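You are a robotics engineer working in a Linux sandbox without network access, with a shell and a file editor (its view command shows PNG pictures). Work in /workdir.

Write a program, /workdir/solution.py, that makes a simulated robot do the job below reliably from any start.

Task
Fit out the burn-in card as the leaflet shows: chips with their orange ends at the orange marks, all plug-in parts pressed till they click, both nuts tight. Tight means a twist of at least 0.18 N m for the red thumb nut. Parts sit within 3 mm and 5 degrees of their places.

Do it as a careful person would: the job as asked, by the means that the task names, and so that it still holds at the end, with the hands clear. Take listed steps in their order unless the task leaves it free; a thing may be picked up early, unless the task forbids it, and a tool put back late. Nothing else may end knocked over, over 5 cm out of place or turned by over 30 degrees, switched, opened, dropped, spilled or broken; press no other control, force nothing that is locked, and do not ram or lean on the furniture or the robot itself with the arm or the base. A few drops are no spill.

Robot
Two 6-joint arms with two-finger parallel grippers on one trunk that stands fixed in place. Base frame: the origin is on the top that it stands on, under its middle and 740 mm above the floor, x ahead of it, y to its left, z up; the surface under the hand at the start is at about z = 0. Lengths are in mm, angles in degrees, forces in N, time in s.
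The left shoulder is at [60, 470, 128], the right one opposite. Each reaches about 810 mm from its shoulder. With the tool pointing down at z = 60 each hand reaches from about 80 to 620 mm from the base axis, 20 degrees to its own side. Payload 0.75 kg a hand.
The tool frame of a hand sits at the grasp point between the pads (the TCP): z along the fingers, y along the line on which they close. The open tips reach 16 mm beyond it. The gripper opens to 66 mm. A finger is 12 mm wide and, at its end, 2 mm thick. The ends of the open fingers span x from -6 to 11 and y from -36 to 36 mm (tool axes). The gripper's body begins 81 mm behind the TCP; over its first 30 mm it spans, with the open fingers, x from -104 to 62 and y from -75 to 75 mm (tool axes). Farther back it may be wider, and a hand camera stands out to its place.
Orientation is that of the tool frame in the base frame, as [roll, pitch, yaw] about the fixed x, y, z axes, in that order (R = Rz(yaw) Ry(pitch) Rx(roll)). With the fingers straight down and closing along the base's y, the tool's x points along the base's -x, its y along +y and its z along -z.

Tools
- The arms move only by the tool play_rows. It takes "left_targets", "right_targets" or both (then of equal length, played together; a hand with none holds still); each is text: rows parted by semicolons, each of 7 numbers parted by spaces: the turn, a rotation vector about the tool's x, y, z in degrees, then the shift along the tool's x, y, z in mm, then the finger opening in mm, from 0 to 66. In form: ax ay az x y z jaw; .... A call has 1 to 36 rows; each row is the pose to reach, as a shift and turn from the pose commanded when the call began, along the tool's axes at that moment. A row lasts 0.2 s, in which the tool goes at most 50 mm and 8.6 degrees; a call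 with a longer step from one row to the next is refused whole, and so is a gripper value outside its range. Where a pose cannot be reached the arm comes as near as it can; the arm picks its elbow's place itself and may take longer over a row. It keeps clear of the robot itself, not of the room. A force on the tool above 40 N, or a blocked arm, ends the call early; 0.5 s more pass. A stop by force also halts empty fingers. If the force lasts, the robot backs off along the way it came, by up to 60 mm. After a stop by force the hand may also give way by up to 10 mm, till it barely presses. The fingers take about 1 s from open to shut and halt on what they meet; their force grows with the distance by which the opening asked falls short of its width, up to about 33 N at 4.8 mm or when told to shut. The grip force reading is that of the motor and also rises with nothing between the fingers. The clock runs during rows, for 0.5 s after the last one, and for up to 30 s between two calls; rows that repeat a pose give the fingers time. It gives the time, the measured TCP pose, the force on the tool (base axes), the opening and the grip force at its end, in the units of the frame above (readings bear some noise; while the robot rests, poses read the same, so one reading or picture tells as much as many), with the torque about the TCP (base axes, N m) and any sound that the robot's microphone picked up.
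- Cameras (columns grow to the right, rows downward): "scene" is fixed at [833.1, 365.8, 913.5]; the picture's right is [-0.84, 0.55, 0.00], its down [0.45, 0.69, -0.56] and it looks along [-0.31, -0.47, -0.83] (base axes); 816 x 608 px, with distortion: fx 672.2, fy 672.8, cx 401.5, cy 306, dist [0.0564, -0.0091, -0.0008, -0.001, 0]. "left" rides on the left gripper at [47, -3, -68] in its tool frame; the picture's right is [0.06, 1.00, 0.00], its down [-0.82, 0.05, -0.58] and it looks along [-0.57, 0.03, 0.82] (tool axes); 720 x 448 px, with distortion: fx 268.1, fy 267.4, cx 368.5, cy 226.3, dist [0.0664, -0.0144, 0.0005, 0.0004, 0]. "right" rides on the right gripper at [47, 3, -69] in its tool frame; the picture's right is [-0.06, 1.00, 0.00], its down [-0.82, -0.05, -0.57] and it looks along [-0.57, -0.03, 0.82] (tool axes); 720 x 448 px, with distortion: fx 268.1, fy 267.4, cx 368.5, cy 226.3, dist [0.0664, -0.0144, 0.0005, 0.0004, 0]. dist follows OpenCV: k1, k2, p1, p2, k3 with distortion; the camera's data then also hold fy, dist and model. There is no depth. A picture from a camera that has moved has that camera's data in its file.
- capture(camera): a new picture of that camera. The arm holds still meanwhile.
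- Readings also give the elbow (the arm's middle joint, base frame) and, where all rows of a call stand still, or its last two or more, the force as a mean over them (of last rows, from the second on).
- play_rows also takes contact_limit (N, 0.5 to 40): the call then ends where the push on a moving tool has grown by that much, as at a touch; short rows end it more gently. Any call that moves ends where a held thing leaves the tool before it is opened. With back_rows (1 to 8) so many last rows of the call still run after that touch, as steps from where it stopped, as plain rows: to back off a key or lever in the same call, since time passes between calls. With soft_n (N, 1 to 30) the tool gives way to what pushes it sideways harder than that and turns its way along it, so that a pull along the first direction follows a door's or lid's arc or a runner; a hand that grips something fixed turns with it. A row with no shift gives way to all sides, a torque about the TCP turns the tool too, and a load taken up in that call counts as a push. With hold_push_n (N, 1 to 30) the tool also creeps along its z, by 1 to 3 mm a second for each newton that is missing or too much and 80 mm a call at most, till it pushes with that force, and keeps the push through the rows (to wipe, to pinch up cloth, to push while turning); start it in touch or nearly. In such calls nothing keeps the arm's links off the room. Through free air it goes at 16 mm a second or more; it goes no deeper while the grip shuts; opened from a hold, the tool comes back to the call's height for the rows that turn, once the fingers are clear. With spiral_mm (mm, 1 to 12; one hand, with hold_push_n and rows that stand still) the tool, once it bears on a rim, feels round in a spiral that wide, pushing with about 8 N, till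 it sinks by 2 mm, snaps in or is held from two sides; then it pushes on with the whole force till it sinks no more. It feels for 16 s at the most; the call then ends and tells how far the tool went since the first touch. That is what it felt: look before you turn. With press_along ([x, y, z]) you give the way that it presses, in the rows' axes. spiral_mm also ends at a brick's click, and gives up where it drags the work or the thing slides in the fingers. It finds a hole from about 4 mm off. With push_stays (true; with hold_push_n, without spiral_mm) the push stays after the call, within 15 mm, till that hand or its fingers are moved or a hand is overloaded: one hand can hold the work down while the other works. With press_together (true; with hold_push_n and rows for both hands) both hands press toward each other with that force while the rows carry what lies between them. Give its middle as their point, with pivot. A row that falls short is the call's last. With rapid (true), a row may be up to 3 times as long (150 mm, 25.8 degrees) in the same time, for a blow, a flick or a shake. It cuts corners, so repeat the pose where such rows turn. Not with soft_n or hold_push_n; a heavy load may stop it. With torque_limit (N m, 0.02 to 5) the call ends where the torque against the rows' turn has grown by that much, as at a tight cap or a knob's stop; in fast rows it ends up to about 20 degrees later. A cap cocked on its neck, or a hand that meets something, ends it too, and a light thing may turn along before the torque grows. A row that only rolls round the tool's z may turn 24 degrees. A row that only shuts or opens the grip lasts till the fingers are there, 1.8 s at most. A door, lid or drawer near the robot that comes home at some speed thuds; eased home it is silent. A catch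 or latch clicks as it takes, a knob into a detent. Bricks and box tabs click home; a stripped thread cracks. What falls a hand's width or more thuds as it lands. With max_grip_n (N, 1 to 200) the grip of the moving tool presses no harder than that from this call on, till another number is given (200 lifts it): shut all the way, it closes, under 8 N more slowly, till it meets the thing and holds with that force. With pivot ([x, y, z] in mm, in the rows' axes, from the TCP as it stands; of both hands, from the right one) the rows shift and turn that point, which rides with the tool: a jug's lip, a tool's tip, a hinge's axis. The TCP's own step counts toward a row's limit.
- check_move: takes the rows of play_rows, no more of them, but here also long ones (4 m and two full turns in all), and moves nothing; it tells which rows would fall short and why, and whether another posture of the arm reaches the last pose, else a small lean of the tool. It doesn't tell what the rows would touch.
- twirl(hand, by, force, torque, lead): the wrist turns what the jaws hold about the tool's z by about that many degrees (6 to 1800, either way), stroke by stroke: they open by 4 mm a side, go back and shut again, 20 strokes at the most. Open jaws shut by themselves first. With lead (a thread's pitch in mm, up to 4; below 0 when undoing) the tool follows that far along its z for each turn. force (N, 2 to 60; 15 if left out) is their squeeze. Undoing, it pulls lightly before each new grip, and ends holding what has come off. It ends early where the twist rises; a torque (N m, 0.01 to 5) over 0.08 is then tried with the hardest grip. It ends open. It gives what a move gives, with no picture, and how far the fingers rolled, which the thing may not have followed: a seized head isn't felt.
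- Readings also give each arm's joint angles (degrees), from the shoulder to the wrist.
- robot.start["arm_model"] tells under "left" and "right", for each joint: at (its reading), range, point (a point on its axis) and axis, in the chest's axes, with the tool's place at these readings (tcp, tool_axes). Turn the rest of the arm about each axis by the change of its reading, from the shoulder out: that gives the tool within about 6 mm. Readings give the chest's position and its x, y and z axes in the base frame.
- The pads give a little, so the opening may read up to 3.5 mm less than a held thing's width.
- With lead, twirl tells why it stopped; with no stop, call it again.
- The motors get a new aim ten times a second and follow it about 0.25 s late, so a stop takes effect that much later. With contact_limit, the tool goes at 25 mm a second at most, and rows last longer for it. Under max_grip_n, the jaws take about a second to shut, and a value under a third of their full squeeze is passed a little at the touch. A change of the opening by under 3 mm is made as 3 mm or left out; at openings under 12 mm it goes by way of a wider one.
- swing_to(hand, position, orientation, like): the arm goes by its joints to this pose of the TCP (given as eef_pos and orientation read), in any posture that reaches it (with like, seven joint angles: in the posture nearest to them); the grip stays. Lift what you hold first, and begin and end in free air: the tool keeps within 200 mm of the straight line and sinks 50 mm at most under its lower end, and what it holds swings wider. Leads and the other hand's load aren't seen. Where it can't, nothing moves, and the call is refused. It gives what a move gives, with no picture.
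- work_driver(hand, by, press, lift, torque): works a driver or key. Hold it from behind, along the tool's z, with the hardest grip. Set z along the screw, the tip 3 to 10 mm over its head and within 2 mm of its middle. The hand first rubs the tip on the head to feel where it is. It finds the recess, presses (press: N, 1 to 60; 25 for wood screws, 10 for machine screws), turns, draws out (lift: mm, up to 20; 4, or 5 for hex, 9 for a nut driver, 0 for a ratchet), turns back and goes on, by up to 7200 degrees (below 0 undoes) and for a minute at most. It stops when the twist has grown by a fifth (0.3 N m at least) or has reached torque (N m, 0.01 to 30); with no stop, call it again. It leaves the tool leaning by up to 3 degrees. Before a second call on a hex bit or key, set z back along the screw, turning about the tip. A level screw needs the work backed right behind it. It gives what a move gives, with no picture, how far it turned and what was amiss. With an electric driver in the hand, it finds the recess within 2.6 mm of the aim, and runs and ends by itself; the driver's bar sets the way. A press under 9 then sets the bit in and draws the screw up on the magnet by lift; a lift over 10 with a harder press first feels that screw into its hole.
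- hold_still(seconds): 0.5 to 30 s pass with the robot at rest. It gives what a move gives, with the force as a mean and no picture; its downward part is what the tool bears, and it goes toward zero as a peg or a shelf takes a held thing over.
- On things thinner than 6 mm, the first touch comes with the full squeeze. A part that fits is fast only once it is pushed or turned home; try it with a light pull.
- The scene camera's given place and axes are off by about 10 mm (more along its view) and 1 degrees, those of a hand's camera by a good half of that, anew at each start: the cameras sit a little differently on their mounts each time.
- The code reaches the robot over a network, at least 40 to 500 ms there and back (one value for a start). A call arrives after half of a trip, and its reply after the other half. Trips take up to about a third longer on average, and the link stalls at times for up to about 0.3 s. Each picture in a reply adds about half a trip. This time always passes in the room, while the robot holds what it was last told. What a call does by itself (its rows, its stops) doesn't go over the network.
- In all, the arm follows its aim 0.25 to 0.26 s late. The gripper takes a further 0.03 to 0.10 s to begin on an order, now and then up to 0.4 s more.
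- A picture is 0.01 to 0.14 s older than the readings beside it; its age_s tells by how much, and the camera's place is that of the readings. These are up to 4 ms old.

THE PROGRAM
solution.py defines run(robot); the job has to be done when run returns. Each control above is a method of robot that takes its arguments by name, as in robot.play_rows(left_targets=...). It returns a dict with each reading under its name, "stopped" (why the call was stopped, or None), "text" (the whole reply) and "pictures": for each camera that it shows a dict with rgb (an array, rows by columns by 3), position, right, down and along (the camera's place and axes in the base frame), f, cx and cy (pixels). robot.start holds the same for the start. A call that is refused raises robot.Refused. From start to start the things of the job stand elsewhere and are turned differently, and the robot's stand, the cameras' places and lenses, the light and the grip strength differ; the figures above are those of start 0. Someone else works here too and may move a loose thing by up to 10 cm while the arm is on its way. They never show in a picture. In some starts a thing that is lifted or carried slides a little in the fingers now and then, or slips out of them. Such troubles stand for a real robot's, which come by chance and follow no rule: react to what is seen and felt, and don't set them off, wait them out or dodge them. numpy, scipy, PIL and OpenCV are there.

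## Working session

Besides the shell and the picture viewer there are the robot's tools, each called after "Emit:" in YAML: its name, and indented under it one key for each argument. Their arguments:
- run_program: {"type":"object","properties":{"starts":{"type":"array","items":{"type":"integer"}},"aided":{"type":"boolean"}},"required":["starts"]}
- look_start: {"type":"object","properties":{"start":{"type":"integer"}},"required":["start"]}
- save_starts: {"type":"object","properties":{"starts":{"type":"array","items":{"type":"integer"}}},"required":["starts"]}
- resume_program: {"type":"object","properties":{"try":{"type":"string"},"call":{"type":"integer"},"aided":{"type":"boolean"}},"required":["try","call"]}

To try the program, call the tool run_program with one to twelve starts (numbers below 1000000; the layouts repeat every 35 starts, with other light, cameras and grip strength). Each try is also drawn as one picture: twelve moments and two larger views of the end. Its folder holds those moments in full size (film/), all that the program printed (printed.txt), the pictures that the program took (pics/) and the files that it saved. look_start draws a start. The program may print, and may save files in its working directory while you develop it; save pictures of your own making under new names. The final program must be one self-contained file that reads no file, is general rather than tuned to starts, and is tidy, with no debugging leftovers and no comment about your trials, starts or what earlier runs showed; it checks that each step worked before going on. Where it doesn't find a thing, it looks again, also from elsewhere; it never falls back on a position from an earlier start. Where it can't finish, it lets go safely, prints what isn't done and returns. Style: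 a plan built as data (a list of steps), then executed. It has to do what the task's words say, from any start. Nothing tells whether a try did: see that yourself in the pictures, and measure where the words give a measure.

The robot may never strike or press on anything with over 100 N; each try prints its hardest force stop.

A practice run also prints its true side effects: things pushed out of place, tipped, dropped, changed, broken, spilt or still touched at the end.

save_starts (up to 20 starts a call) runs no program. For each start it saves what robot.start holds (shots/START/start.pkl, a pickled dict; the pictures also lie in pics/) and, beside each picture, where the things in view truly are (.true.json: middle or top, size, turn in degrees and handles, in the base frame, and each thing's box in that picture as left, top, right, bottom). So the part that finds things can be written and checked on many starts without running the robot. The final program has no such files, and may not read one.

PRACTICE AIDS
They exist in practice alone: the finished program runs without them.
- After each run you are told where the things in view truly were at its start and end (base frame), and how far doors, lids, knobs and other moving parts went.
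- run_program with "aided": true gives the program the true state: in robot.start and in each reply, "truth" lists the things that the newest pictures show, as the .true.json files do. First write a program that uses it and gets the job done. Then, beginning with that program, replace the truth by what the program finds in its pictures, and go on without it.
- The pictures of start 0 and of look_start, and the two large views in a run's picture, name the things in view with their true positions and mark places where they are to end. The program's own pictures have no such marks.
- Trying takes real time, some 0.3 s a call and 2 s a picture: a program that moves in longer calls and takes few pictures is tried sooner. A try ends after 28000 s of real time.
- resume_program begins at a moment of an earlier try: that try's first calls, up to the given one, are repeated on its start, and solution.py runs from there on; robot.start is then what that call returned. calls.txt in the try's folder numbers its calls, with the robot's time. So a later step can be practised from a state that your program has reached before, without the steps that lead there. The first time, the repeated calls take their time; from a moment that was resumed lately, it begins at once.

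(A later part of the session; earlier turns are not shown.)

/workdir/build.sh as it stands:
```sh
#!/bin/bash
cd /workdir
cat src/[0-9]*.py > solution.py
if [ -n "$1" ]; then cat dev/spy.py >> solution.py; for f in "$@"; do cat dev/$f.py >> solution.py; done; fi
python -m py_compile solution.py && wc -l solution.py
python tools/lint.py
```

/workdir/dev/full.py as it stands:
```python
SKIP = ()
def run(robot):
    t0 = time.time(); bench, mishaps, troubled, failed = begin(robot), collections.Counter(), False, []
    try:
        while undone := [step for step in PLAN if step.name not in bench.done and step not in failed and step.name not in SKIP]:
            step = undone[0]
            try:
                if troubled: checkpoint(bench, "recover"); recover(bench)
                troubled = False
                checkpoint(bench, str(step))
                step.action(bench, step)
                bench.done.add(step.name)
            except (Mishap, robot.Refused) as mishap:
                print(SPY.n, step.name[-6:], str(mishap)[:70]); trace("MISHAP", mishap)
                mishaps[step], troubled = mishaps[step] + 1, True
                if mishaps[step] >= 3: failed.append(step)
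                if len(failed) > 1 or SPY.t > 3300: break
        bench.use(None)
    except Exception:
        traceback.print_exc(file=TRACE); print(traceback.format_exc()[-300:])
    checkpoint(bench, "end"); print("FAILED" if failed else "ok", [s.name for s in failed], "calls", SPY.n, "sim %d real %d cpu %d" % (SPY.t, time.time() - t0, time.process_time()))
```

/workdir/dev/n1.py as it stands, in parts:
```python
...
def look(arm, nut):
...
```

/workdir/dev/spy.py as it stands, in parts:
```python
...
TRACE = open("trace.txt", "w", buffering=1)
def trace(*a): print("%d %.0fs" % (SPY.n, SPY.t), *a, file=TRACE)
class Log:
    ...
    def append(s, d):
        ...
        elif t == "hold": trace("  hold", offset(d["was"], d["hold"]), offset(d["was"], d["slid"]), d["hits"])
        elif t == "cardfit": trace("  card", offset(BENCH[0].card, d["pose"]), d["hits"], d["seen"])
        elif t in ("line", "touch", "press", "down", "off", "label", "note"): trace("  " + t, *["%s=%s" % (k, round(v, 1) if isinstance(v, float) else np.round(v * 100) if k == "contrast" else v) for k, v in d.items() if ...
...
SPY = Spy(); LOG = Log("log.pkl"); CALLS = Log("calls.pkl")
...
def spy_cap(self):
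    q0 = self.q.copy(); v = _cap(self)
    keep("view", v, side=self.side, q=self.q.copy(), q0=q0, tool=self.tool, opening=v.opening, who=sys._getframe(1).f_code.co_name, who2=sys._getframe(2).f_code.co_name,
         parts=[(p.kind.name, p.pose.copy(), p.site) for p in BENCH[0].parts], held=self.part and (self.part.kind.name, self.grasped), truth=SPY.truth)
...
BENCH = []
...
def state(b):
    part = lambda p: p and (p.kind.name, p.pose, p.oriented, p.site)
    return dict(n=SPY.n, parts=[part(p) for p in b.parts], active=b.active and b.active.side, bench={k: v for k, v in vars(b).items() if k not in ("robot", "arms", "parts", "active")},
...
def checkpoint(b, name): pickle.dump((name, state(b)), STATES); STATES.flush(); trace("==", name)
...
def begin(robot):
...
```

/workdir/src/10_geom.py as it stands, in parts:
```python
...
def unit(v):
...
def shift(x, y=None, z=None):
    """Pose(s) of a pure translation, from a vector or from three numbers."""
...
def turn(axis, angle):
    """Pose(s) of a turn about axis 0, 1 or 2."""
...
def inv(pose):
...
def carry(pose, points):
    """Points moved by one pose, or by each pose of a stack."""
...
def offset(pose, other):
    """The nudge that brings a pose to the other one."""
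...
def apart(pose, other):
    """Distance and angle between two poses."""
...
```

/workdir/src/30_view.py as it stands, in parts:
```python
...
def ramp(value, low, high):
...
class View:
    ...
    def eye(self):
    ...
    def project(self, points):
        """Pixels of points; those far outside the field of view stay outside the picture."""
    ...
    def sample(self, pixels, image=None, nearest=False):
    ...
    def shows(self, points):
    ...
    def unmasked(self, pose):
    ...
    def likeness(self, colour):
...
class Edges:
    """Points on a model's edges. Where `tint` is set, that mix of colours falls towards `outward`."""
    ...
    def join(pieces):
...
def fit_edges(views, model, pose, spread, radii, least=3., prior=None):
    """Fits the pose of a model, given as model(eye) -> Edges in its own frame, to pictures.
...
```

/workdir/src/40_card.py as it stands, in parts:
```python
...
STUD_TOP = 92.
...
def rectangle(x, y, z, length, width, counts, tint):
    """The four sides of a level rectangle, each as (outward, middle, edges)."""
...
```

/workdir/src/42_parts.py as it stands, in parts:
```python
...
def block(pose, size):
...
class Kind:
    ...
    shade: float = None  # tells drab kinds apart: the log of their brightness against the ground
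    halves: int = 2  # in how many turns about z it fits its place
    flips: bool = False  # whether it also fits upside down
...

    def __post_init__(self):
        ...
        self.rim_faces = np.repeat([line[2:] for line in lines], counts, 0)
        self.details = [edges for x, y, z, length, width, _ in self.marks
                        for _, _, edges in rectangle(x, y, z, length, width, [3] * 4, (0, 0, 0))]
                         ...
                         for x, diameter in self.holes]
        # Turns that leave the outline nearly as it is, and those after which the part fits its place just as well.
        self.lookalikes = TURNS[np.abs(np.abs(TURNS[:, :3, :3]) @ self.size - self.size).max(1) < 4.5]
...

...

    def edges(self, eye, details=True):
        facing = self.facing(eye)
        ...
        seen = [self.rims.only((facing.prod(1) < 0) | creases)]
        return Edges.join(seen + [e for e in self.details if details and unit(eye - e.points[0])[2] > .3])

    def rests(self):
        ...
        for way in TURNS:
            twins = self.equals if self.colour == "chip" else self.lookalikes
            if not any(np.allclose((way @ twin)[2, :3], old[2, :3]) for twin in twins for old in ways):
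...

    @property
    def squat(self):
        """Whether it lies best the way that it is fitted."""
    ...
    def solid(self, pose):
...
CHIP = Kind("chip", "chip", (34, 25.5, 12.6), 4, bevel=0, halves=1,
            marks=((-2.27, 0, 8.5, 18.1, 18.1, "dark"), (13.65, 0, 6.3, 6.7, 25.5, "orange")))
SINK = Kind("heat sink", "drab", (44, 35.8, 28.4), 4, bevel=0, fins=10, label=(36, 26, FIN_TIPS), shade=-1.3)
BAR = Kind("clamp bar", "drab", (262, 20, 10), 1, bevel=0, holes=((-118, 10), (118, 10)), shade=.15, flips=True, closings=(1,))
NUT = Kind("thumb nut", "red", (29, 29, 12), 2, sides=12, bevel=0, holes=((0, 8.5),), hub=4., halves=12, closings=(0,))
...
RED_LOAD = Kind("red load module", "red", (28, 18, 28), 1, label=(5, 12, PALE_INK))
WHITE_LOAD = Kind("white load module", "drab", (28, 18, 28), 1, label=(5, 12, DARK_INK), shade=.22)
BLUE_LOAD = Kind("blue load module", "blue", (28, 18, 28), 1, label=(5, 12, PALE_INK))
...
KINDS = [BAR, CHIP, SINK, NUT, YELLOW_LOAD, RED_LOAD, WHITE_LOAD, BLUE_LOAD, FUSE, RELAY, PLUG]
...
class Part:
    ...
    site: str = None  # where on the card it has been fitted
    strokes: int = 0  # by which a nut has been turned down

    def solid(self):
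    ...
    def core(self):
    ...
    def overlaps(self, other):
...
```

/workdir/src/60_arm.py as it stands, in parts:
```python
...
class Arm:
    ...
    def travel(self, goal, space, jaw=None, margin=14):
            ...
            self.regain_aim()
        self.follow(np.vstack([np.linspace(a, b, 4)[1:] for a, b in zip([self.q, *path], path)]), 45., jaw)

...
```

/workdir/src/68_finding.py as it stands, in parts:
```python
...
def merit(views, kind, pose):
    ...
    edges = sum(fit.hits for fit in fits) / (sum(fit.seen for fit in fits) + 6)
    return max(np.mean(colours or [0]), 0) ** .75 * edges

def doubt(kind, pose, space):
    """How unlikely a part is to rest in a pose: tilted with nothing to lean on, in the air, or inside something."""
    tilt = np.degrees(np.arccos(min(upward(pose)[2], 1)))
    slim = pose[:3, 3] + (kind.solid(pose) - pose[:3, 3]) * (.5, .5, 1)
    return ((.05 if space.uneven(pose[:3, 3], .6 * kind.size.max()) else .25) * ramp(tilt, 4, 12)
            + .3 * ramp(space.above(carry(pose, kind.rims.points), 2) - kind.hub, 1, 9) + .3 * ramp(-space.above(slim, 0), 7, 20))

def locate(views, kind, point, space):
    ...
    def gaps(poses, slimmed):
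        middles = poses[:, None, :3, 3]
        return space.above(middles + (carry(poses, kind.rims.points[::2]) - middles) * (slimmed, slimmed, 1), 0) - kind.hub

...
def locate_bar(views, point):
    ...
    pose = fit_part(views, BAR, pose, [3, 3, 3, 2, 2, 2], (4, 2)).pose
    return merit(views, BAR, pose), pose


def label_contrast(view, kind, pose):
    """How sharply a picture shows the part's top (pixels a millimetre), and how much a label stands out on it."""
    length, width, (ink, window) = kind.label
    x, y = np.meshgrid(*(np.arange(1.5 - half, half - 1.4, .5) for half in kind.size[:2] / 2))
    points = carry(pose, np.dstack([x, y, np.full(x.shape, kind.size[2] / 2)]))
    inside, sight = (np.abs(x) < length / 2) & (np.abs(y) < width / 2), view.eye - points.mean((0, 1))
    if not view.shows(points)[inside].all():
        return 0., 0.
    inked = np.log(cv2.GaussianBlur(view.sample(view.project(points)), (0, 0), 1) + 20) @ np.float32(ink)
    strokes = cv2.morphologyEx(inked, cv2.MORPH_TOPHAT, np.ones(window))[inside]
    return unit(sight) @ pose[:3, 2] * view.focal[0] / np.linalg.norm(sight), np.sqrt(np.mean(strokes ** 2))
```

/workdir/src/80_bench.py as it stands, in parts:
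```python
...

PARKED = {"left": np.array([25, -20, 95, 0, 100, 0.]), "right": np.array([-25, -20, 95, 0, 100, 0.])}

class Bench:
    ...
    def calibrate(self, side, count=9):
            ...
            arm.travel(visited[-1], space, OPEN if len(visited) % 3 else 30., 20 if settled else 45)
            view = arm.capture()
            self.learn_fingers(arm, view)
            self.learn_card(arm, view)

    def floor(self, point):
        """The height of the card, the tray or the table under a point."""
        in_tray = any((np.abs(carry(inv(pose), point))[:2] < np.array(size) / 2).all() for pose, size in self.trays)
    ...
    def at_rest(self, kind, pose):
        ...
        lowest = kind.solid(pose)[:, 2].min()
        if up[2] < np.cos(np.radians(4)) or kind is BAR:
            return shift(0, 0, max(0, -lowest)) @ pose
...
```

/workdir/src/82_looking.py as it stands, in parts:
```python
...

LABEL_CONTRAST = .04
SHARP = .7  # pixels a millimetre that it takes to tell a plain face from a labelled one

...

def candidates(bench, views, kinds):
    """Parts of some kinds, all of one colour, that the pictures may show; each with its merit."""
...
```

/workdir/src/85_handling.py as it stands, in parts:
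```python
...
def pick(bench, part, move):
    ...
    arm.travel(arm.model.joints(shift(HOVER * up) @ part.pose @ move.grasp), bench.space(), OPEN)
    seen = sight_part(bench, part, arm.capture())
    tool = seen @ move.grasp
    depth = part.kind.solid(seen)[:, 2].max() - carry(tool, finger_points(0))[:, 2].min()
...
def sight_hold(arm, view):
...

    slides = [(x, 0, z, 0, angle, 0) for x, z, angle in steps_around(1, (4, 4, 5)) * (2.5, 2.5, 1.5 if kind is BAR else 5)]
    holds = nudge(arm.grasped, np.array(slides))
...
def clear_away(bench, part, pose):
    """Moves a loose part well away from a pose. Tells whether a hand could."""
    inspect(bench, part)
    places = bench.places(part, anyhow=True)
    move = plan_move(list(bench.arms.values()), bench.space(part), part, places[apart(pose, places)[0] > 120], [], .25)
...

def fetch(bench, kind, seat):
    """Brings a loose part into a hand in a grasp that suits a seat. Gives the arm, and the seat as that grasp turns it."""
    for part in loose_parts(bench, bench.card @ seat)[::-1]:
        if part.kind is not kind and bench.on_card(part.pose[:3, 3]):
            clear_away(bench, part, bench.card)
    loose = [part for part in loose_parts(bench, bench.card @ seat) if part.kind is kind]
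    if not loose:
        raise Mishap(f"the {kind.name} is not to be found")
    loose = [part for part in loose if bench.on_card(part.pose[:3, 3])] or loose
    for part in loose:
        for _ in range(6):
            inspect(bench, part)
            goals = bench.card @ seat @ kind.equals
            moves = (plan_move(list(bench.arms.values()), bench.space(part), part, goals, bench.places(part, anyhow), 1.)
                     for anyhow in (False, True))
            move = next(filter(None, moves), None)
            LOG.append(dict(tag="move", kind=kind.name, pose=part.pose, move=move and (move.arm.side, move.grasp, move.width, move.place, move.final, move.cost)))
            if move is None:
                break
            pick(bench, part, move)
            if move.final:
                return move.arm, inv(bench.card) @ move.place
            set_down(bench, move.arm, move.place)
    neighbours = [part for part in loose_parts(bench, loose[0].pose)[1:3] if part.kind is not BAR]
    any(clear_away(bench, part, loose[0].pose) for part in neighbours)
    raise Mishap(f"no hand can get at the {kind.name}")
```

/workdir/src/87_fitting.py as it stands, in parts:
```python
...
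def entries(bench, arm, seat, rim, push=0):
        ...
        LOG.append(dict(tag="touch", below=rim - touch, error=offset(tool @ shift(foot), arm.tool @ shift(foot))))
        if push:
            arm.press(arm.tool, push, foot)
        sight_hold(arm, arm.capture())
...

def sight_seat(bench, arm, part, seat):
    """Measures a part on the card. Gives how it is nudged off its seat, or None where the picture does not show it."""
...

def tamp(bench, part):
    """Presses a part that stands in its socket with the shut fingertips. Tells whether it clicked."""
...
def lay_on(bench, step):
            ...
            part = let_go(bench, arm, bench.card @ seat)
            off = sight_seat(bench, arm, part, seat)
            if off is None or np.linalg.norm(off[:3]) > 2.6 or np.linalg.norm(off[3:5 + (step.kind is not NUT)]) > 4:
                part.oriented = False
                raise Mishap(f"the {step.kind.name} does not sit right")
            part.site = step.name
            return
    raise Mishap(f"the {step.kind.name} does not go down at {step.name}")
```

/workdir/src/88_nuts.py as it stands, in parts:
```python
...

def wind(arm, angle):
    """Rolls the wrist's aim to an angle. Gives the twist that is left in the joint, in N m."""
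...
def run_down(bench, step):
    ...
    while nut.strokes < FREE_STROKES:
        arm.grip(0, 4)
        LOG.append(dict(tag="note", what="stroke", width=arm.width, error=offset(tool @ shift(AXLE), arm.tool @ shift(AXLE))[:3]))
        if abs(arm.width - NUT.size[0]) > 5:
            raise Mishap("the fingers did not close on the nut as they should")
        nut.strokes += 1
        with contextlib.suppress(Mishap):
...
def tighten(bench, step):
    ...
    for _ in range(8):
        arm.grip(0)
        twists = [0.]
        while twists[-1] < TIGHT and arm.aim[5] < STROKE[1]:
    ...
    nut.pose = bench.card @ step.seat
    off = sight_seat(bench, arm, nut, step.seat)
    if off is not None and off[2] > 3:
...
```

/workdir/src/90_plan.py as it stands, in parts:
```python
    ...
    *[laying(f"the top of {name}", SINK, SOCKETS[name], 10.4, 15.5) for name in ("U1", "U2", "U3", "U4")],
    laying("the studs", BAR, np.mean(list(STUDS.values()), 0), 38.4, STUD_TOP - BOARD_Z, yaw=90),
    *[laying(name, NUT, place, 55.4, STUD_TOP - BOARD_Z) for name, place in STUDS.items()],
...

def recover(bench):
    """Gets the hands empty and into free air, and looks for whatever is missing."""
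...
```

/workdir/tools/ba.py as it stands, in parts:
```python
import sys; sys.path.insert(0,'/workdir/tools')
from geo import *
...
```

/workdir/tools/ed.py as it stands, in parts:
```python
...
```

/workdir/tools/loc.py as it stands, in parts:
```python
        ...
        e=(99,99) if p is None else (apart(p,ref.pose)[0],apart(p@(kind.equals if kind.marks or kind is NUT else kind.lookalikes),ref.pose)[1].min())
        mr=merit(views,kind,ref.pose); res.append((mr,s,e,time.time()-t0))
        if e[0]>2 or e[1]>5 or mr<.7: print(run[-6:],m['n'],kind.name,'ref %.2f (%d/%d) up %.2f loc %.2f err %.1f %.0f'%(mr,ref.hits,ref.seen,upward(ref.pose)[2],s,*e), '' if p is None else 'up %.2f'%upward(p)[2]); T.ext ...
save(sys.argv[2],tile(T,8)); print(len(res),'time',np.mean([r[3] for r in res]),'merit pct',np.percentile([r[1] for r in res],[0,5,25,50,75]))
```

View /workdir/view/a.png

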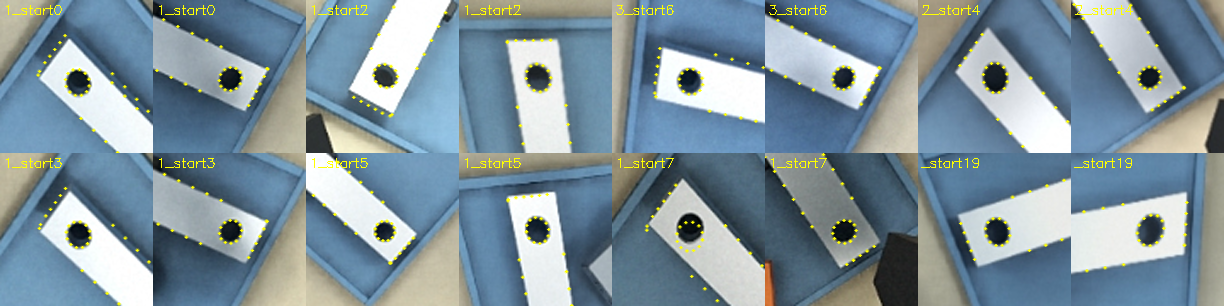

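```bash
cd /workdir/tools; cat > /tmp/e.py <<'EOF'
import sys; sys.path.insert(0,'/workdir/tools')
from ed import *
between('42_parts.py','        self.details = [edges for','        # Turns that leave','''        self.details = [(1, edges) for x, y, z, length, width, _ in self.marks
                        for _, _, edges in rectangle(x, y, z, length, width, [3] * 4, (0, 0, 0))]
        ring = carry(turn(2, np.arange(0, 360, 30)), [X])[:, 0]
        self.details += [(way, Edges((x, 0, z) + diameter / 2 * ring, np.cross(Z, ring), ring, 0 * ring))
                         for x, diameter in self.holes for way, z in ((1, self.size[2] / 2), (-1, self.foot))]
        self.skin = np.vstack([self.rims.points[::2], self.solid(np.eye(4))])
''')
sub('42_parts.py',('''    def edges(self, eye, details=True):''','''    def edges(self, eye):'''),
('''[e for e in self.details if details and unit(eye - e.points[0])[2] > .3]''','''[e for way, e in self.details if way * unit(eye - e.points[0])[2] > .3]'''),
('''self.equals if self.colour == "chip" else self.lookalikes''','''self.lookalikes if self.label else self.equals'''),
('''    @property
    def squat(''','''    def tops(self):
        """The turns between which only a look at the top can decide."""
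        if self.marks:
            return self.lookalikes
        return np.array(list({tuple(np.round(way[:3, 2])): way for way in self.lookalikes}.values()))

    @property
    def squat('''))
sub('68_finding.py',('''(carry(poses, kind.rims.points[::2]) - middles) * (slimmed, slimmed, 1), 0) - kind.hub''','''(carry(poses, kind.skin) - middles) * (slimmed, slimmed, 1), 0)'''),
('''space.above(carry(pose, kind.rims.points), 2) - kind.hub, 1, 9)''','''space.above(carry(pose, kind.skin), 2), 1, 9)'''),
('''    return merit(views, BAR, pose), pose
''','''    return merit(views, BAR, pose), pose
'''),
('''    return max(np.mean(colours or [0]), 0) ** .75 * edges''','''    return max(np.mean(colours or [0]), 0) ** .75 * edges / kind.clarity'''))
sub('42_parts.py',('''    halves: int''','''    clarity: float = 1.  # how well it stands out in pictures
    halves: int'''),('shade=.15, flips','shade=.15, clarity=.65, flips'),('shade=.22)','shade=.22, clarity=.85)'),('shade=-1.3)','shade=-1.3, clarity=.9)'))
between('68_finding.py','def label_contrast(',None,'''def label_contrast(view, kind, pose):
    """How sharply a picture shows the part's top (pixels a millimetre), and how much a label stands out on it."""
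    sight = view.eye - carry(pose, kind.size[2] / 2 * Z)
    sharpness = unit(sight) @ pose[:3, 2] * view.focal[0] / np.linalg.norm(sight)
    if kind.marks:
        x, y, z, length, width, colour = kind.marks[-1]
        points = block(pose @ shift(x, y, z), (.4 * length, .6 * width, 0))
        return sharpness * view.shows(points).all(), view.sample(view.project(points), view.likeness(colour)).mean() / 1000
    length, width, (ink, window) = kind.label
    x, y = np.meshgrid(*(np.arange(1.5 - half, half - 1.4, .5) for half in kind.size[:2] / 2))
    points = carry(pose, np.dstack([x, y, np.full(x.shape, kind.size[2] / 2)]))
    inside = (np.abs(x) < length / 2) & (np.abs(y) < width / 2)
    inked = np.log(cv2.GaussianBlur(view.sample(view.project(points)), (0, 0), 1) + 20) @ np.float32(ink)
    strokes = cv2.morphologyEx(inked, cv2.MORPH_TOPHAT, np.ones(window))[inside]
    return sharpness * view.shows(points)[inside].all(), np.sqrt(np.mean(strokes ** 2))
''')
between('82_looking.py','def candidates(',None,'''def look_anew(bench, target, distance, views, faces=np.zeros((0, 3))):
    """Adds a picture of a point from another side, which shows as many faces with these normals as it can."""
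    def rate(sights):
        stale = sum(ramp(sights @ unit(target - old.eye), .6, 1) for old in views)
        return ramp(-sights @ faces.T, .25, .65).sum(1) - (1 if views else 4) * np.abs(sights[:, 2] + .83) - stale

    views.append(look_at(bench, target, distance, rate))


def refit(bench, part, views):
    """Fits a part to pictures: from where it is thought to be, and from scratch unless that is beyond doubt. Gives the merit."""
    kind, space = part.kind, bench.space(part)
    views = [bench.unobstructed(view, part) for view in views]
    pose = fit_part(views, kind, part.pose, [4, 4, 2, 3, 3, 6], (8, 5, 3, 2)).pose
    pose = fit_part(views, kind, slide_bar(views, pose, 60) if kind is BAR else pose, [3, 3, 2, 3, 3, 4]).pose
    score = merit(views, kind, pose) - doubt(kind, pose, space)
    if kind is not BAR and not (part.oriented and score > CONVINCING):
        rival, elsewhere = locate(views, kind, part.pose[:3, 3], space)
        if rival > score + .02:
            score, pose, part.oriented = rival, elsewhere, False
    LOG.append(dict(tag="refit", kind=kind.name, was=part.pose, pose=pose, score=float(score), count=len(views), tilt=float(np.degrees(np.arccos(min(1, upward(pose)[2]))))))
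    part.pose = pose if score > PLAUSIBLE else part.pose
    return score


def confirm(bench, part, views):
    """Measures a part from close by, adding to the pictures till they leave no doubt. Tells whether it is there."""
    if part.kind is BAR:
        for _ in range(2):
            ends = carry(part.pose, [-100 * X, 100 * X])
            views[:] = [look_at(bench, end, 170, lambda sights: -4 * sights[:, 2]) for end in ends]
            score = refit(bench, part, views)
            if np.linalg.norm(ends.mean(0) - part.pose[:3, 3]) < 25:
                break
        return score > PLAUSIBLE
    for count, enough in enumerate((CONVINCING, CONVINCING, PLAUSIBLE)):
        look_anew(bench, part.pose[:3, 3], 135, views)
        if count or part.oriented:
            score = refit(bench, part, views)
            if score > enough and (count or part.oriented and upward(part.pose)[2] > LEVEL):
                return True
            if count and score < PLAUSIBLE / 2:
                break
    return False


def orient(bench, part, views):
    """Looks at a part from more sides till it is clear which face is its top. Tells whether it has become clear."""
    kind, tops = part.kind, part.kind.tops()
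    while not part.oriented and (kind.label or kind.marks):
        bare = [bench.unobstructed(view, part) for view in views]
        poses = [fit_edges([view], kind.edges, part.pose, (1.5, 1.5, 1, .5, .5, 1), (3, 2), least=4.).pose for view in bare]
        sharpness, contrast = np.array([max(label_contrast(view, kind, pose @ top) for view, pose in zip(bare, poses))
                                        for top in tops]).T
        LOG.append(dict(tag="label", kind=kind.name, sharpness=sharpness.copy(), contrast=contrast.copy()))
        unseen, normals = sharpness < SHARP, (part.pose @ tops)[:, :3, 2]
        sideways = unseen & (normals[:, 2] > -.7)
        part.oriented = (contrast * ~unseen).max() > LABEL_CONTRAST
        if part.oriented or not sideways.any() or len(views) > 3 + unseen.sum():
            top = tops[np.argmax(contrast * ~unseen if part.oriented else unseen)]
            part.pose = fit_part(bare, kind, part.pose @ top, [2, 2, 2, 2, 2, 2]).pose
            return part.oriented or unseen.sum() == 1 or (unseen.any() and not sideways.any())
        look_anew(bench, part.pose[:3, 3], 135, views, normals[sideways])
    part.oriented = part.oriented or kind is BAR or part.pose[2, 2] > LEVEL
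    return True


def inspect(bench, part):
    """Makes sure of where a part lies and, as far as it can, of how. Tells whether its top is known."""
    views = []
    if not confirm(bench, part, views):
        bench.forget(part)
        raise Mishap(f"the {part.kind.name} is not where it was")
    check_neighbours(bench, views[-1], part)
    known = orient(bench, part, views)
    part.pose = bench.at_rest(part.kind, part.pose)
    return known


def candidates(bench, views, kinds):
    """Parts of some kinds, all of one colour, that the pictures may show; each with its merit."""
    space, tried = bench.space(), []
    for view in views:
        for point in seeds(bench.unexplained(view), kinds[0].colour, bench.floor):
            ray = unit(point - view.eye)
            if not bench.on_table(point) or any(np.linalg.norm(np.cross(old - point, ray)) < reach for old, reach in tried):
                continue
            tried.append((point, 7))
            for kind in kinds:
                clear = [bench.unobstructed(one, Part(kind, shift(point))) for one in views]
                score, pose = locate_bar(clear, point) if kind is BAR else locate(clear, kind, point, space)
                LOG.append(dict(tag="cand", kind=kind.name, point=point, score=score, pose=pose))
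                if score > .8 * PLAUSIBLE:
                    tried += [(spot, 20 if score > CONVINCING else 8) for spot in Part(kind, pose).core()]
                    yield score - .1 * (len(showing(views, point, 2)) == 1), Part(kind, pose)


def recognise(bench, views):
    """Adds the missing parts that the pictures show, the most convincing and largest first. Doubtful ones get a closer look."""
    groups = [[kind for kind in bench.missing() if kind is BAR]]
    groups += [[kind for kind in bench.missing() if kind.colour == colour and kind is not BAR]
               for colour in dict.fromkeys(kind.colour for kind in KINDS)]
    found = [candidate for kinds in groups if kinds for candidate in candidates(bench, views, kinds)]
    refuted = []
    for score, part in sorted(found, key=lambda item: -item[0] - .06 * np.log(item[1].kind.size.prod())):
        rivals = bench.parts + [other for other in refuted if other.kind is part.kind]
        if part.kind in bench.missing() and len(refuted) < 8 and not any(part.overlaps(other) for other in rivals):
            bench.parts.append(part)
            if score < CONVINCING and not confirm(bench, part, []):
                refuted.append(bench.parts.pop())
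            LOG.append(dict(tag="note", what="found", kind=part.kind.name, at=part.pose[:3, 3], score=100 * float(score), kept=part in bench.parts))


def survey(bench):
    """Looks over both trays, quarter by quarter."""
    for tray, _ in sorted(bench.trays, key=lambda tray: tray[0][1, 3]):
        for x, y in ((-70, -70), (80, -70), (80, 70), (-70, 70)):
            towards = unit(-tray[:3, :2] @ (x, y) / 250 - Z)
            yield look_at(bench, carry(tray, (x, y, 10)), 250, lambda sights: 3 * sights @ towards)


def blobs(bench, view):
    """Points at which a picture shows the colour of a missing part, likeliest first."""
    view = bench.unexplained(view)
    found = [[point for point in seeds(view, colour, bench.floor) if bench.on_table(point)]
             for colour in dict.fromkeys(kind.colour for kind in bench.missing())]
    return [point for rank in itertools.zip_longest(*found) for point in rank if point is not None]


def hiding_places(bench):
    """Where to look for missing parts: where one was lost, where the scene camera sees its colour, and all around the card."""
    yield from bench.lost
    bench.use(None)
    yield from blobs(bench, bench.scene())[:8]
    yield from filter(bench.on_table, bench.card[:3, 3] + steps_around(140, (1, 3, 0)))


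def search(bench):
    """Looks about till no part is missing."""
    looked, places = [], hiding_places(bench)
    while bench.missing() and (target := next(places, None)) is not None:
        target = target * (1, 1, 0) + (bench.floor(target) + 15) * Z
        if all(np.linalg.norm(target - old) > 50 for old in looked):
            looked.append(target)
            views = [look_at(bench, target, 230, lambda sights: -2 * sights[:, 2])]
            while len(views) < 3 and blobs(bench, views[0]):
                look_anew(bench, target, 230, views)
            recognise(bench, views)
    bench.lost = []


def measure(bench, part, view, spread=(1.5, 1.5, 1, .5, .5, 2)):
    """The pose of a known part by one picture, or None where it is not there."""
    view = bench.unobstructed(view, part)
    fits = [fit_part([view], part.kind, part.pose, spread, (8, 5, 3, 2)),
            fit_edges([view], part.kind.edges, part.pose, spread, (4, 3, 2, 2), least=4.)]
    fit = max(fits, key=lambda fit: fit.hits)
    colours = agreement(view, part.kind, fit.pose)
    LOG.append(dict(tag="measure", kind=part.kind.name, was=part.pose, pose=fit.pose, hits=[(f.hits, f.seen) for f in fits], agree=colours or 0))
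    if fit.seen < 10:
        return part.pose
    coloured = colours is None or colours > .42 * part.kind.clarity
    return fit.pose if fit.share > (.45 if coloured else .68) else None


def check_neighbours(bench, view, part):
    """Makes sure that the other loose parts which a picture should show well are still there."""
    for other in [other for other in bench.parts if other is not part and not other.site and other.kind is not BAR]:
        clear, middle = bench.unobstructed(view, other), other.pose[:3, 3]
        if match(clear, other.kind, other.pose[None])[1][0] > .8 and np.linalg.norm(middle - view.eye) < 230:
            if measure(bench, other, view, (3, 3, 2, 1, 1, 4)) is None:
                other.oriented = False
                if locate([clear], other.kind, middle, bench.space(other))[0] < PLAUSIBLE:
                    bench.forget(other)
    if bench.lost:
        raise Mishap("a part is not where it was")
''')
sub('82_looking.py',('LABEL_CONTRAST = .04\n','PLAUSIBLE, CONVINCING = .5, .62  # merits\nLABEL_CONTRAST = .04\n'))
sub('80_bench.py',('up[2] < np.cos(np.radians(4)) or','up[2] < LEVEL or'),('PARKED = {','LEVEL = np.cos(np.radians(4))\nPARKED = {'))
sub('68_finding.py',('''    tilt = np.degrees(np.arccos(min(upward(pose)[2], 1)))
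''','''    if kind is BAR:  # it lies on supports
        return 0.
    tilt = np.degrees(np.arccos(min(upward(pose)[2], 1)))
'''))
sub('85_handling.py',('''    seen = sight_part(bench, part, arm.capture())
''','''    view = arm.capture()
    check_neighbours(bench, view, part)
    if (seen := measure(bench, part, view)) is None:
        part.oriented = False
        raise Mishap(f"the {part.kind.name} is not where it was")
'''))
sub('tools/loc.py',("mr<.7","mr<.62"),("mr=merit(views,kind,ref.pose);","mr=merit(views,kind,ref.pose); W=[(round(locate(views,k,m['pose'][:3,3],b.space(part))[0],2),k.name,kind.name) for k in KINDS if k is not kind and k is not BAR and (k.colour==kind.colour or kind is CHIP and k.colour=='drab')]; wrong+=W; per.setdefault(kind.name,[]).append(s);"),("res=[];","res=[];wrong=[];per={};"),("save(sys.argv[2]","print(sorted(wrong)[::-1][:10]); print({k:np.round(np.percentile(v,[0,50]),2).tolist() for k,v in per.items()}); save(sys.argv[2]"))
EOF
python /tmp/e.py; cd ..; ./build.sh full; cd tools;  python loc.py 021_start0,021_start1,021_start2 a > /tmp/a.txt 2>&1 & python loc.py 021_start3,021_start5,021_start7 b > /tmp/b.txt 2>&1; wait; cat /tmp/a.txt /tmp/b.txt | sed 's/np.float64//g'
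```

```text
2497 solution.py
undefined {} attrs {'ravel': 692}
unused []
start0 1313 relay ref 0.26 (33/93) up 1.00 loc 0.77 err 10.5 87 up 1.00
start2 314 heat sink ref 0.37 (59/144) up 0.95 loc 0.54 err 3.5 82 up 0.90
start2 435 heat sink ref 0.00 (3/47) up 1.00 loc 0.13 err 224.5 17 up 0.99
start2 1508 yellow load module ref 0.66 (60/88) up 1.00 loc 0.65 err 1.4 8 up 1.00
[((0.6), 'shorting plug', 'heat sink'), ((0.51), 'shorting plug', 'heat sink'), ((0.44), 'shorting plug', 'heat sink'), ((0.41), 'white load module', 'relay'), ((0.38), 'shorting plug', 'heat sink'), ((0.38), 'shorting plug', 'chip'), ((0.37), 'white load module', 'relay'), ((0.36), 'shorting plug', 'heat sink'), ((0.35), 'shorting plug', 'heat sink'), ((0.35), 'shorting plug', 'heat sink')]
{'chip': [0.88, 0.95], 'heat sink': [0.13, 0.95], 'thumb nut': [0.87, 0.91], 'yellow load module': [0.65, 0.91], 'red load module': [0.87, 0.92], 'white load module': [0.84, 0.96], 'blue load module': [0.88, 0.88], 'fuse holder': [0.78, 0.8], 'relay': [0.77, 0.77]}
42 time 0.9463099525088355 merit pct [0.13 0.65 0.86 0.9  0.95]
start5 1407 fuse holder ref 0.57 (32/86) up 1.00 loc 0.51 err 3.1 2 up 1.00
[((0.47), 'shorting plug', 'heat sink'), ((0.46), 'white load module', 'relay'), ((0.46), 'shorting plug', 'chip'), ((0.45), 'shorting plug', 'heat sink'), ((0.4), 'shorting plug', 'heat sink'), ((0.38), 'white load module', 'relay'), ((0.36), 'shorting plug', 'heat sink'), ((0.36), 'shorting plug', 'chip'), ((0.35), 'white load module', 'relay'), ((0.35), 'shorting plug', 'heat sink')]
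{'chip': [0.86, 0.97], 'heat sink': [0.88, 0.97], 'thumb nut': [0.88, 0.9], 'yellow load module': [0.73, 0.91], 'red load module': [0.86, 0.91], 'white load module': [0.76, 0.97], 'blue load module': [0.84, 0.88], 'fuse holder': [0.51, 0.77], 'relay': [0.65, 0.7]}
56 time 0.9174609695162091 merit pct [0.51 0.69 0.85 0.9  0.96]
```

```bash
cd /workdir/tools; python -c "import mujoco" 2>&1 | tail -1; cat > t.py <<'EOF'
from lib import *
for run in ['021_start0','021_start2','021_start5','021_start7','021_start3','019_start0','018_start0']:
    out=[];last=None
    for d in records(f'/workdir/runs/{run}/log.pkl'):
        if not isinstance(d,dict): break
        if d.get('tag')=='view': last=d
        if d.get('tag')=='hold' and d['kind']=='clamp bar':
            v=logview(last); v=v.unmasked(v.pose); P=d['tool']@d['hold']
            out.append('%d:%d(%d/%d)'%(d['n'],(inv(P)@slide_bar([v],P,45))[0,3].round(),*d['hits'][0]))
    print(run,' '.join(out[:16]))
EOF
python t.py; cat plan1.py
```

```text
021_start0 402:0(55/57) 439:1(54/59) 444:1(48/59) 450:1(46/59) 459:1(58/59)
021_start2 668:-34(39/50) 672:-35(40/48) 686:-45(29/51) 690:-31(41/59) 706:-45(27/59) 710:-26(39/57) 720:-24(38/57) 733:-31(29/57) 739:-1(43/51) 748:-1(46/51) 758:-1(44/51) 769:-1(45/51) 774:-1(45/51) 791:-1(43/51) 796:-1(45/51) 812:0(44/51)
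021_start5 372:-1(58/63) 400:1(56/61) 405:1(56/61) 417:0(57/61)
021_start7 441:0(51/57) 477:1(53/63) 480:1(52/63) 488:-1(59/62)
021_start3 
019_start0 
018_start0 
import sys
rn,kn=sys.argv[1:3]
exec(open('plan0.py').read().replace('sys.argv[1:]',"[rn]").split("    for s in PLAN")[0])
kind=[k for k in KINDS if k.name.startswith(kn)][0]
for s in PLAN[4:]:
    if s.kind is kind: break
    for p in [p for p in b.parts if p.kind is s.kind and not p.site][:1]: p.pose=b.card@s.seat; p.site=s.name
p=[p for p in b.parts if p.kind is kind][0]; print(p.pose[:3,3], 'leaflet',b.leaflet[:3,3], heading(b.leaflet[:3,0]))
P=b.places(p); G=Grasps.of(kind); sp=b.space(p); print(len(P),len(G.poses))
C=np.array([hold_costs(a,sp,P,G,.25).min(1) for a in b.arms.values()])
h=sp.heights(0,True); im=cv2.applyColorMap(np.clip(np.sqrt(h.astype(float))*6,0,255).astype(np.uint8),cv2.COLORMAP_VIRIDIS)[:,:,::-1].copy()
for k in range(len(P)):
    c=(P[k,:2,3]-Space.ORIGIN).astype(int); same=np.all(P[:,:2,3]==P[k,:2,3],1); l,r=C[:,same].min(1)
    cv2.circle(im,tuple(c),5,(255*int(np.isfinite(l)),255*int(np.isfinite(r)),0),-1)
    if kind is not BAR: cv2.putText(im,'%.1f %.1f'%(l,r),tuple(c+(-25,18)),0,.4,(255,255,255))
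save(sys.argv[3],im[300:1500,300:1000])
```

```bash
cd /workdir/tools; cat > /tmp/e.py <<'EOF'
import sys; sys.path.insert(0,'/workdir/tools')
from ed import *
sub('60_arm.py',('zip([self.q, *path], path)]), 45., jaw)','zip([self.q, *path], path)]), 32. if self.part else 45., jaw)'))
sub('85_handling.py',('''    slides = [(x, 0, z''','''    if kind is BAR:
        slid = inv(tool) @ slide_bar([view], fit(arm.grasped, [1.5, .5, 1.5, .5, 1, .5]).pose, 45)
        arm.grasped = slid if abs((inv(arm.grasped) @ slid)[0, 3]) > 2.5 else arm.grasped
    slides = [(x, 0, z'''),
('''    """Moves a loose part well away from a pose. Tells whether a hand could."""
    inspect(bench, part)
''','''    """Moves an inspected part well away from a pose. Tells whether a hand could."""
'''))
between('85_handling.py','def fetch(',None,'''def fetch(bench, kind, seat):
    """Brings a loose part into a hand in a grasp that suits a seat. Gives the arm, and the seat as that grasp turns it."""
    for part in loose_parts(bench, bench.card @ seat)[::-1]:
        if part.kind is not kind and bench.on_card(part.pose[:3, 3]):
            inspect(bench, part)
            clear_away(bench, part, bench.card)
    loose = [part for part in loose_parts(bench, bench.card @ seat) if part.kind is kind]
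    if not loose:
        raise Mishap(f"the {kind.name} is not to be found")
    loose = [part for part in loose if bench.on_card(part.pose[:3, 3])] or loose
    for part in loose:
        for _ in range(7):
            if not inspect(bench, part):
                if clear_away(bench, part, part.pose):
                    continue
                break
            goals = bench.card @ seat @ kind.equals
            moves = (plan_move(list(bench.arms.values()), bench.space(part), part, goals, bench.places(part, anyhow), 1.)
                     for anyhow in (False, True))
            move = next(filter(None, moves), None)
            LOG.append(dict(tag="move", kind=kind.name, pose=part.pose, move=move and (move.arm.side, move.grasp, move.width, move.place, move.final, move.cost)))
            if move is None:
                break
            pick(bench, part, move)
            if move.final:
                return move.arm, inv(bench.card) @ move.place
            set_down(bench, move.arm, move.place)
    for part in loose_parts(bench, loose[0].pose)[1:3]:
        if part.kind is not BAR and apart(part.pose, loose[0].pose)[0] < 100:
            inspect(bench, part)
            if clear_away(bench, part, loose[0].pose):
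                break
    raise Mishap(f"no hand can get at the {kind.name}")
''')
sub('87_fitting.py',('''        if push:
            arm.press(arm.tool''','''        if touch > rim + 5:
            arm.part.oriented = False
            raise Mishap(f"the {arm.part.kind.name} meets something over its place")
        if push:
            arm.press(arm.tool'''))
between('87_fitting.py','def sight_seat(','def tamp(','''def sight_seat(bench, arm, view, part, seat):
    """Measures a part on the card. Gives how it is nudged off its seat, or None where it is not there."""
    card = sight_card(bench, arm, view)
    part.pose = card @ inv(bench.card) @ part.pose
    seen = measure(bench, part, view, (1.5, 1.5, .7, .5, .5, 2))
    part.pose = bench.card @ inv(card) @ (part.pose if seen is None else seen)
    LOG.append(dict(tag="off", error=None if seen is None else offset(card @ seat, seen)))
    return None if seen is None else offset(card @ seat, seen)


def check_seat(bench, part, seat, views):
    """Sees that a part sits right, by the last picture or else by new ones. If it does not, it counts as loose."""
    for fresh in (not views, True, True):
        if fresh:
            look_anew(bench, part.pose[:3, 3], 150, views)
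        part.pose = bench.card @ seat
        off = sight_seat(bench, bench.active, views[-1], part, seat)
        if off is not None and np.linalg.norm(off[:3]) < 2.5 and np.linalg.norm(off[3:5 + (part.kind is not NUT)]) < 4:
            return
    bench.done.discard(part.site)
    part.site, part.oriented = None, False
    raise Mishap(f"the {part.kind.name} does not sit right")


''')
sub('87_fitting.py',('''            off = sight_seat(bench, arm, part, seat)
            if off is None or np.linalg.norm(off[:3]) > 2.6 or np.linalg.norm(off[3:5 + (step.kind is not NUT)]) > 4:
                part.oriented = False
                raise Mishap(f"the {step.kind.name} does not sit right")
            part.site = step.name
''','''            check_seat(bench, part, seat, [arm.capture()])
            part.site, part.seat = step.name, seat
'''),
('''    raise Mishap(f"the {step.kind.name} does not go down at {step.name}")
''','''    raise Mishap(f"the {step.kind.name} does not go down at {step.name}")


def check_sinks(bench, _):
    """Nothing holds the heat sinks down yet, and later they cannot be put right."""
    for part in [part for part in bench.parts if part.kind is SINK and part.site]:
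        check_seat(bench, part, part.seat, [])
'''))
sub('42_parts.py',('''    strokes: int''','''    seat: np.ndarray = None  # and its pose there, in the card's frame
    strokes: int'''))
sub('88_nuts.py',('sight_seat(bench, arm, nut, step.seat)','sight_seat(bench, arm, arm.capture(), nut, step.seat)'),
('''        arm.grip(0, 4)
''','''        clasp(bench, arm, nut, 4)
'''),('''        if abs(arm.width - NUT.size[0]) > 5:
            raise Mishap("the fingers did not close on the nut as they should")
''',''),('''        arm.grip(0)
        twists''','''        clasp(bench, arm, nut, 200)
        twists'''),
('''def wind(arm''','''def clasp(bench, arm, nut, squeeze):
    arm.grip(0, squeeze)
    if abs(arm.width - NUT.size[0]) > 5:
        if arm.width < NUT.size[0] / 2 and not nut.strokes:
            bench.forget(nut)
        unhand(arm)
        raise Mishap("the fingers did not close on the nut as they should")


def wind(arm'''))
sub('90_plan.py',('''    laying("the studs"''','''    Step("check the heat sinks", check_sinks),
    laying("the studs"'''))
between('90_plan.py','def recover(',None,'''def free_hands(bench):
    """Gets the hands empty and into free air."""
    arm = max(bench.arms.values(), key=lambda arm: (bool(arm.part), arm is bench.active))
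    if arm.part:
        arm.relax()
        arm.grip(0)
        if arm.width < arm.held_width - 5:
            bench.lost.append((arm.tool @ arm.hold)[:3, 3])
            arm.part = None
    elif 10 < arm.width < OPEN - 5 and arm.jaw < arm.width - 3:
        arm.grip(arm.width + GAPE)
    if carry(arm.tool, TIP)[2] < STUD_TOP + 20:
        arm.rise(HOVER, 8)
    if bench.card_lost:
        bench.find_card_again()
    if arm.part:
        put_aside(bench, bench.use(arm.side))


def recover(bench):
    """Makes ready for another try."""
    if "find the card" in bench.done:
        free_hands(bench)
    if "find the parts" in bench.done:
        search(bench)


def withdraw(bench):
    """Sets down whatever is held, and parks both hands."""
    for _ in range(TRIES * ("find the card" in bench.done)):
        with contextlib.suppress(Mishap, bench.robot.Refused):
            free_hands(bench)
            bench.use(None)
            return


def run(robot):
    bench, mishaps, troubled = Bench(robot), collections.Counter(), False
    while (undone := [step for step in PLAN if step.name not in bench.done]) and mishaps[undone[0]] < TRIES:
        step = undone[0]
        try:
            if troubled:
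                recover(bench)
            troubled = False
            step.action(bench, step)
            bench.done.add(step.name)
        except (Mishap, robot.Refused) as mishap:
            print(f"{step}: {mishap}")
            mishaps[step], troubled = mishaps[step] + 1, True
    withdraw(bench)
    print("Not done: " + "; ".join(map(str, undone)) if undone else "The card is fitted out.")
''')
sub('dev/spy.py',('(p.kind.name, p.pose, p.oriented, p.site)','(p.kind.name, p.pose, p.oriented, p.site, p.seat, p.strokes)'),
('''        elif t == "cardfit"''','''        elif t == "refit": trace("  refit", d["kind"][:6], "n%d m%.2f tilt%.0f" % (d["count"], d["score"], d["tilt"]), d["pose"][:3, 3], "moved %.0f" % apart(d["was"], d["pose"])[0])
        elif t == "cardfit"'''),
('who2=sys._getframe(2).f_code.co_name,','who2=sys._getframe(2).f_code.co_name, who3=sys._getframe(3).f_code.co_name,'))
open('/workdir/dev/full.py','w').write('''SKIP = ()
DROPS = {}
if os.path.exists("/workdir/drops.txt"): DROPS = eval(open("/workdir/drops.txt").read())
RNG = np.random.default_rng(0); DROP = [0.]
_follow = Arm.follow
def drop_follow(self, path, speed, jaw=None):
    if self.part and sys._getframe(1).f_code.co_name == "travel" and len(path) > 20 and RNG.random() < DROP[0]:
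        k = int(len(path) * min(1, .3 + .85 * RNG.random()))
        _follow(self, path[:k], speed, jaw); trace("FORCED DROP", self.part.kind.name, (self.tool @ self.hold)[:3, 3], carry(inv(BENCH[0].card), (self.tool @ self.hold)[:3, 3]))
        self.play([self.aim], self.width + 14, rest=2); raise Mishap("forced drop")
    return _follow(self, path, speed, jaw)
Arm.follow = drop_follow
def run(robot):
    global RNG
    t0 = time.time(); bench, mishaps, troubled, failed = begin(robot), collections.Counter(), False, []
    name = os.getcwd().split("start")[-1]; trace(os.getcwd(), sys.argv, [k for k in robot.start if "eef" not in k][:30])
    key = round(robot.start["left_eef_pos"][0] + robot.start["right_eef_pos"][1]); RNG = np.random.default_rng(abs(key)); DROP[0] = DROPS.get(key, DROPS.get("all", 0.)); trace("key", key, DROP)
    try:
        while undone := [step for step in PLAN if step.name not in bench.done and step not in failed and step.name not in SKIP]:
            step = undone[0]
            try:
                if troubled: checkpoint(bench, "recover"); recover(bench)
                troubled = False
                checkpoint(bench, str(step))
                step.action(bench, step)
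                bench.done.add(step.name)
            except (Mishap, robot.Refused) as mishap:
                print(SPY.n, step.name[-6:], str(mishap).replace("stopped: stopped in row", "")[:64]); trace("MISHAP", mishap)
                mishaps[step], troubled = mishaps[step] + (str(mishap) != "forced drop"), True
                if mishaps[step] >= 4: failed.append(step)
                if len(failed) > 1 or SPY.t > 4300: break
        withdraw(bench)
    except Exception:
        traceback.print_exc(file=TRACE); print(traceback.format_exc()[-300:])
    checkpoint(bench, "end"); print("FAILED" if failed else "ok", [s.name for s in failed], "calls", SPY.n, "sim %d real %d cpu %d" % (SPY.t, time.time() - t0, time.process_time()))
''')
EOF
python /tmp/e.py; cd ..; ./build.sh full; cd tools; python - <<'EOF'
from lib import *
print({i:round(shot(i)['left_eef_pos'][0]+shot(i)['right_eef_pos'][1]) for i in range(35)})
EOF
ls ../resume.txt
```

```text
2563 solution.py
undefined {} attrs {'ravel': 693}
unused []
{0: -72, 1: 149, 2: 197, 3: 12, 4: 121, 5: -52, 6: 65, 7: 12, 8: 99, 9: 92, 10: 167, 11: 97, 12: 150, 13: 166, 14: 129, 15: -32, 16: 71, 17: 195, 18: 131, 19: 117, 20: 105, 21: 118, 22: 136, 23: 185, 24: 54, 25: 112, 26: 76, 27: -494, 28: 83, 29: 46, 30: -138, 31: 61, 32: 20, 33: 145, 34: 69}ls: cannot access '../resume.txt': No such file or directory
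```

```bash
cd /workdir; python - <<'EOF'
import sys; sys.path.insert(0,'tools')
from ed import *
sub('dev/full.py',('DROPS.get(key, DROPS.get("all", 0.))','DROPS.get(key, DROPS.get(key + 1, DROPS.get(key - 1, DROPS.get("all", 0.))))'),
('''            except (Mishap, robot.Refused) as mishap:
''','''            except Exception as mishap:
                if not isinstance(mishap, (Mishap, robot.Refused)): traceback.print_exc(file=TRACE); print("CRASH")
'''))
EOF
echo "{99:.2, 92:.2, 167:.2, 97:.2}" > drops.txt; ./build.sh full
```

```text
2564 solution.py
undefined {} attrs {'ravel': 693}
unused []
```

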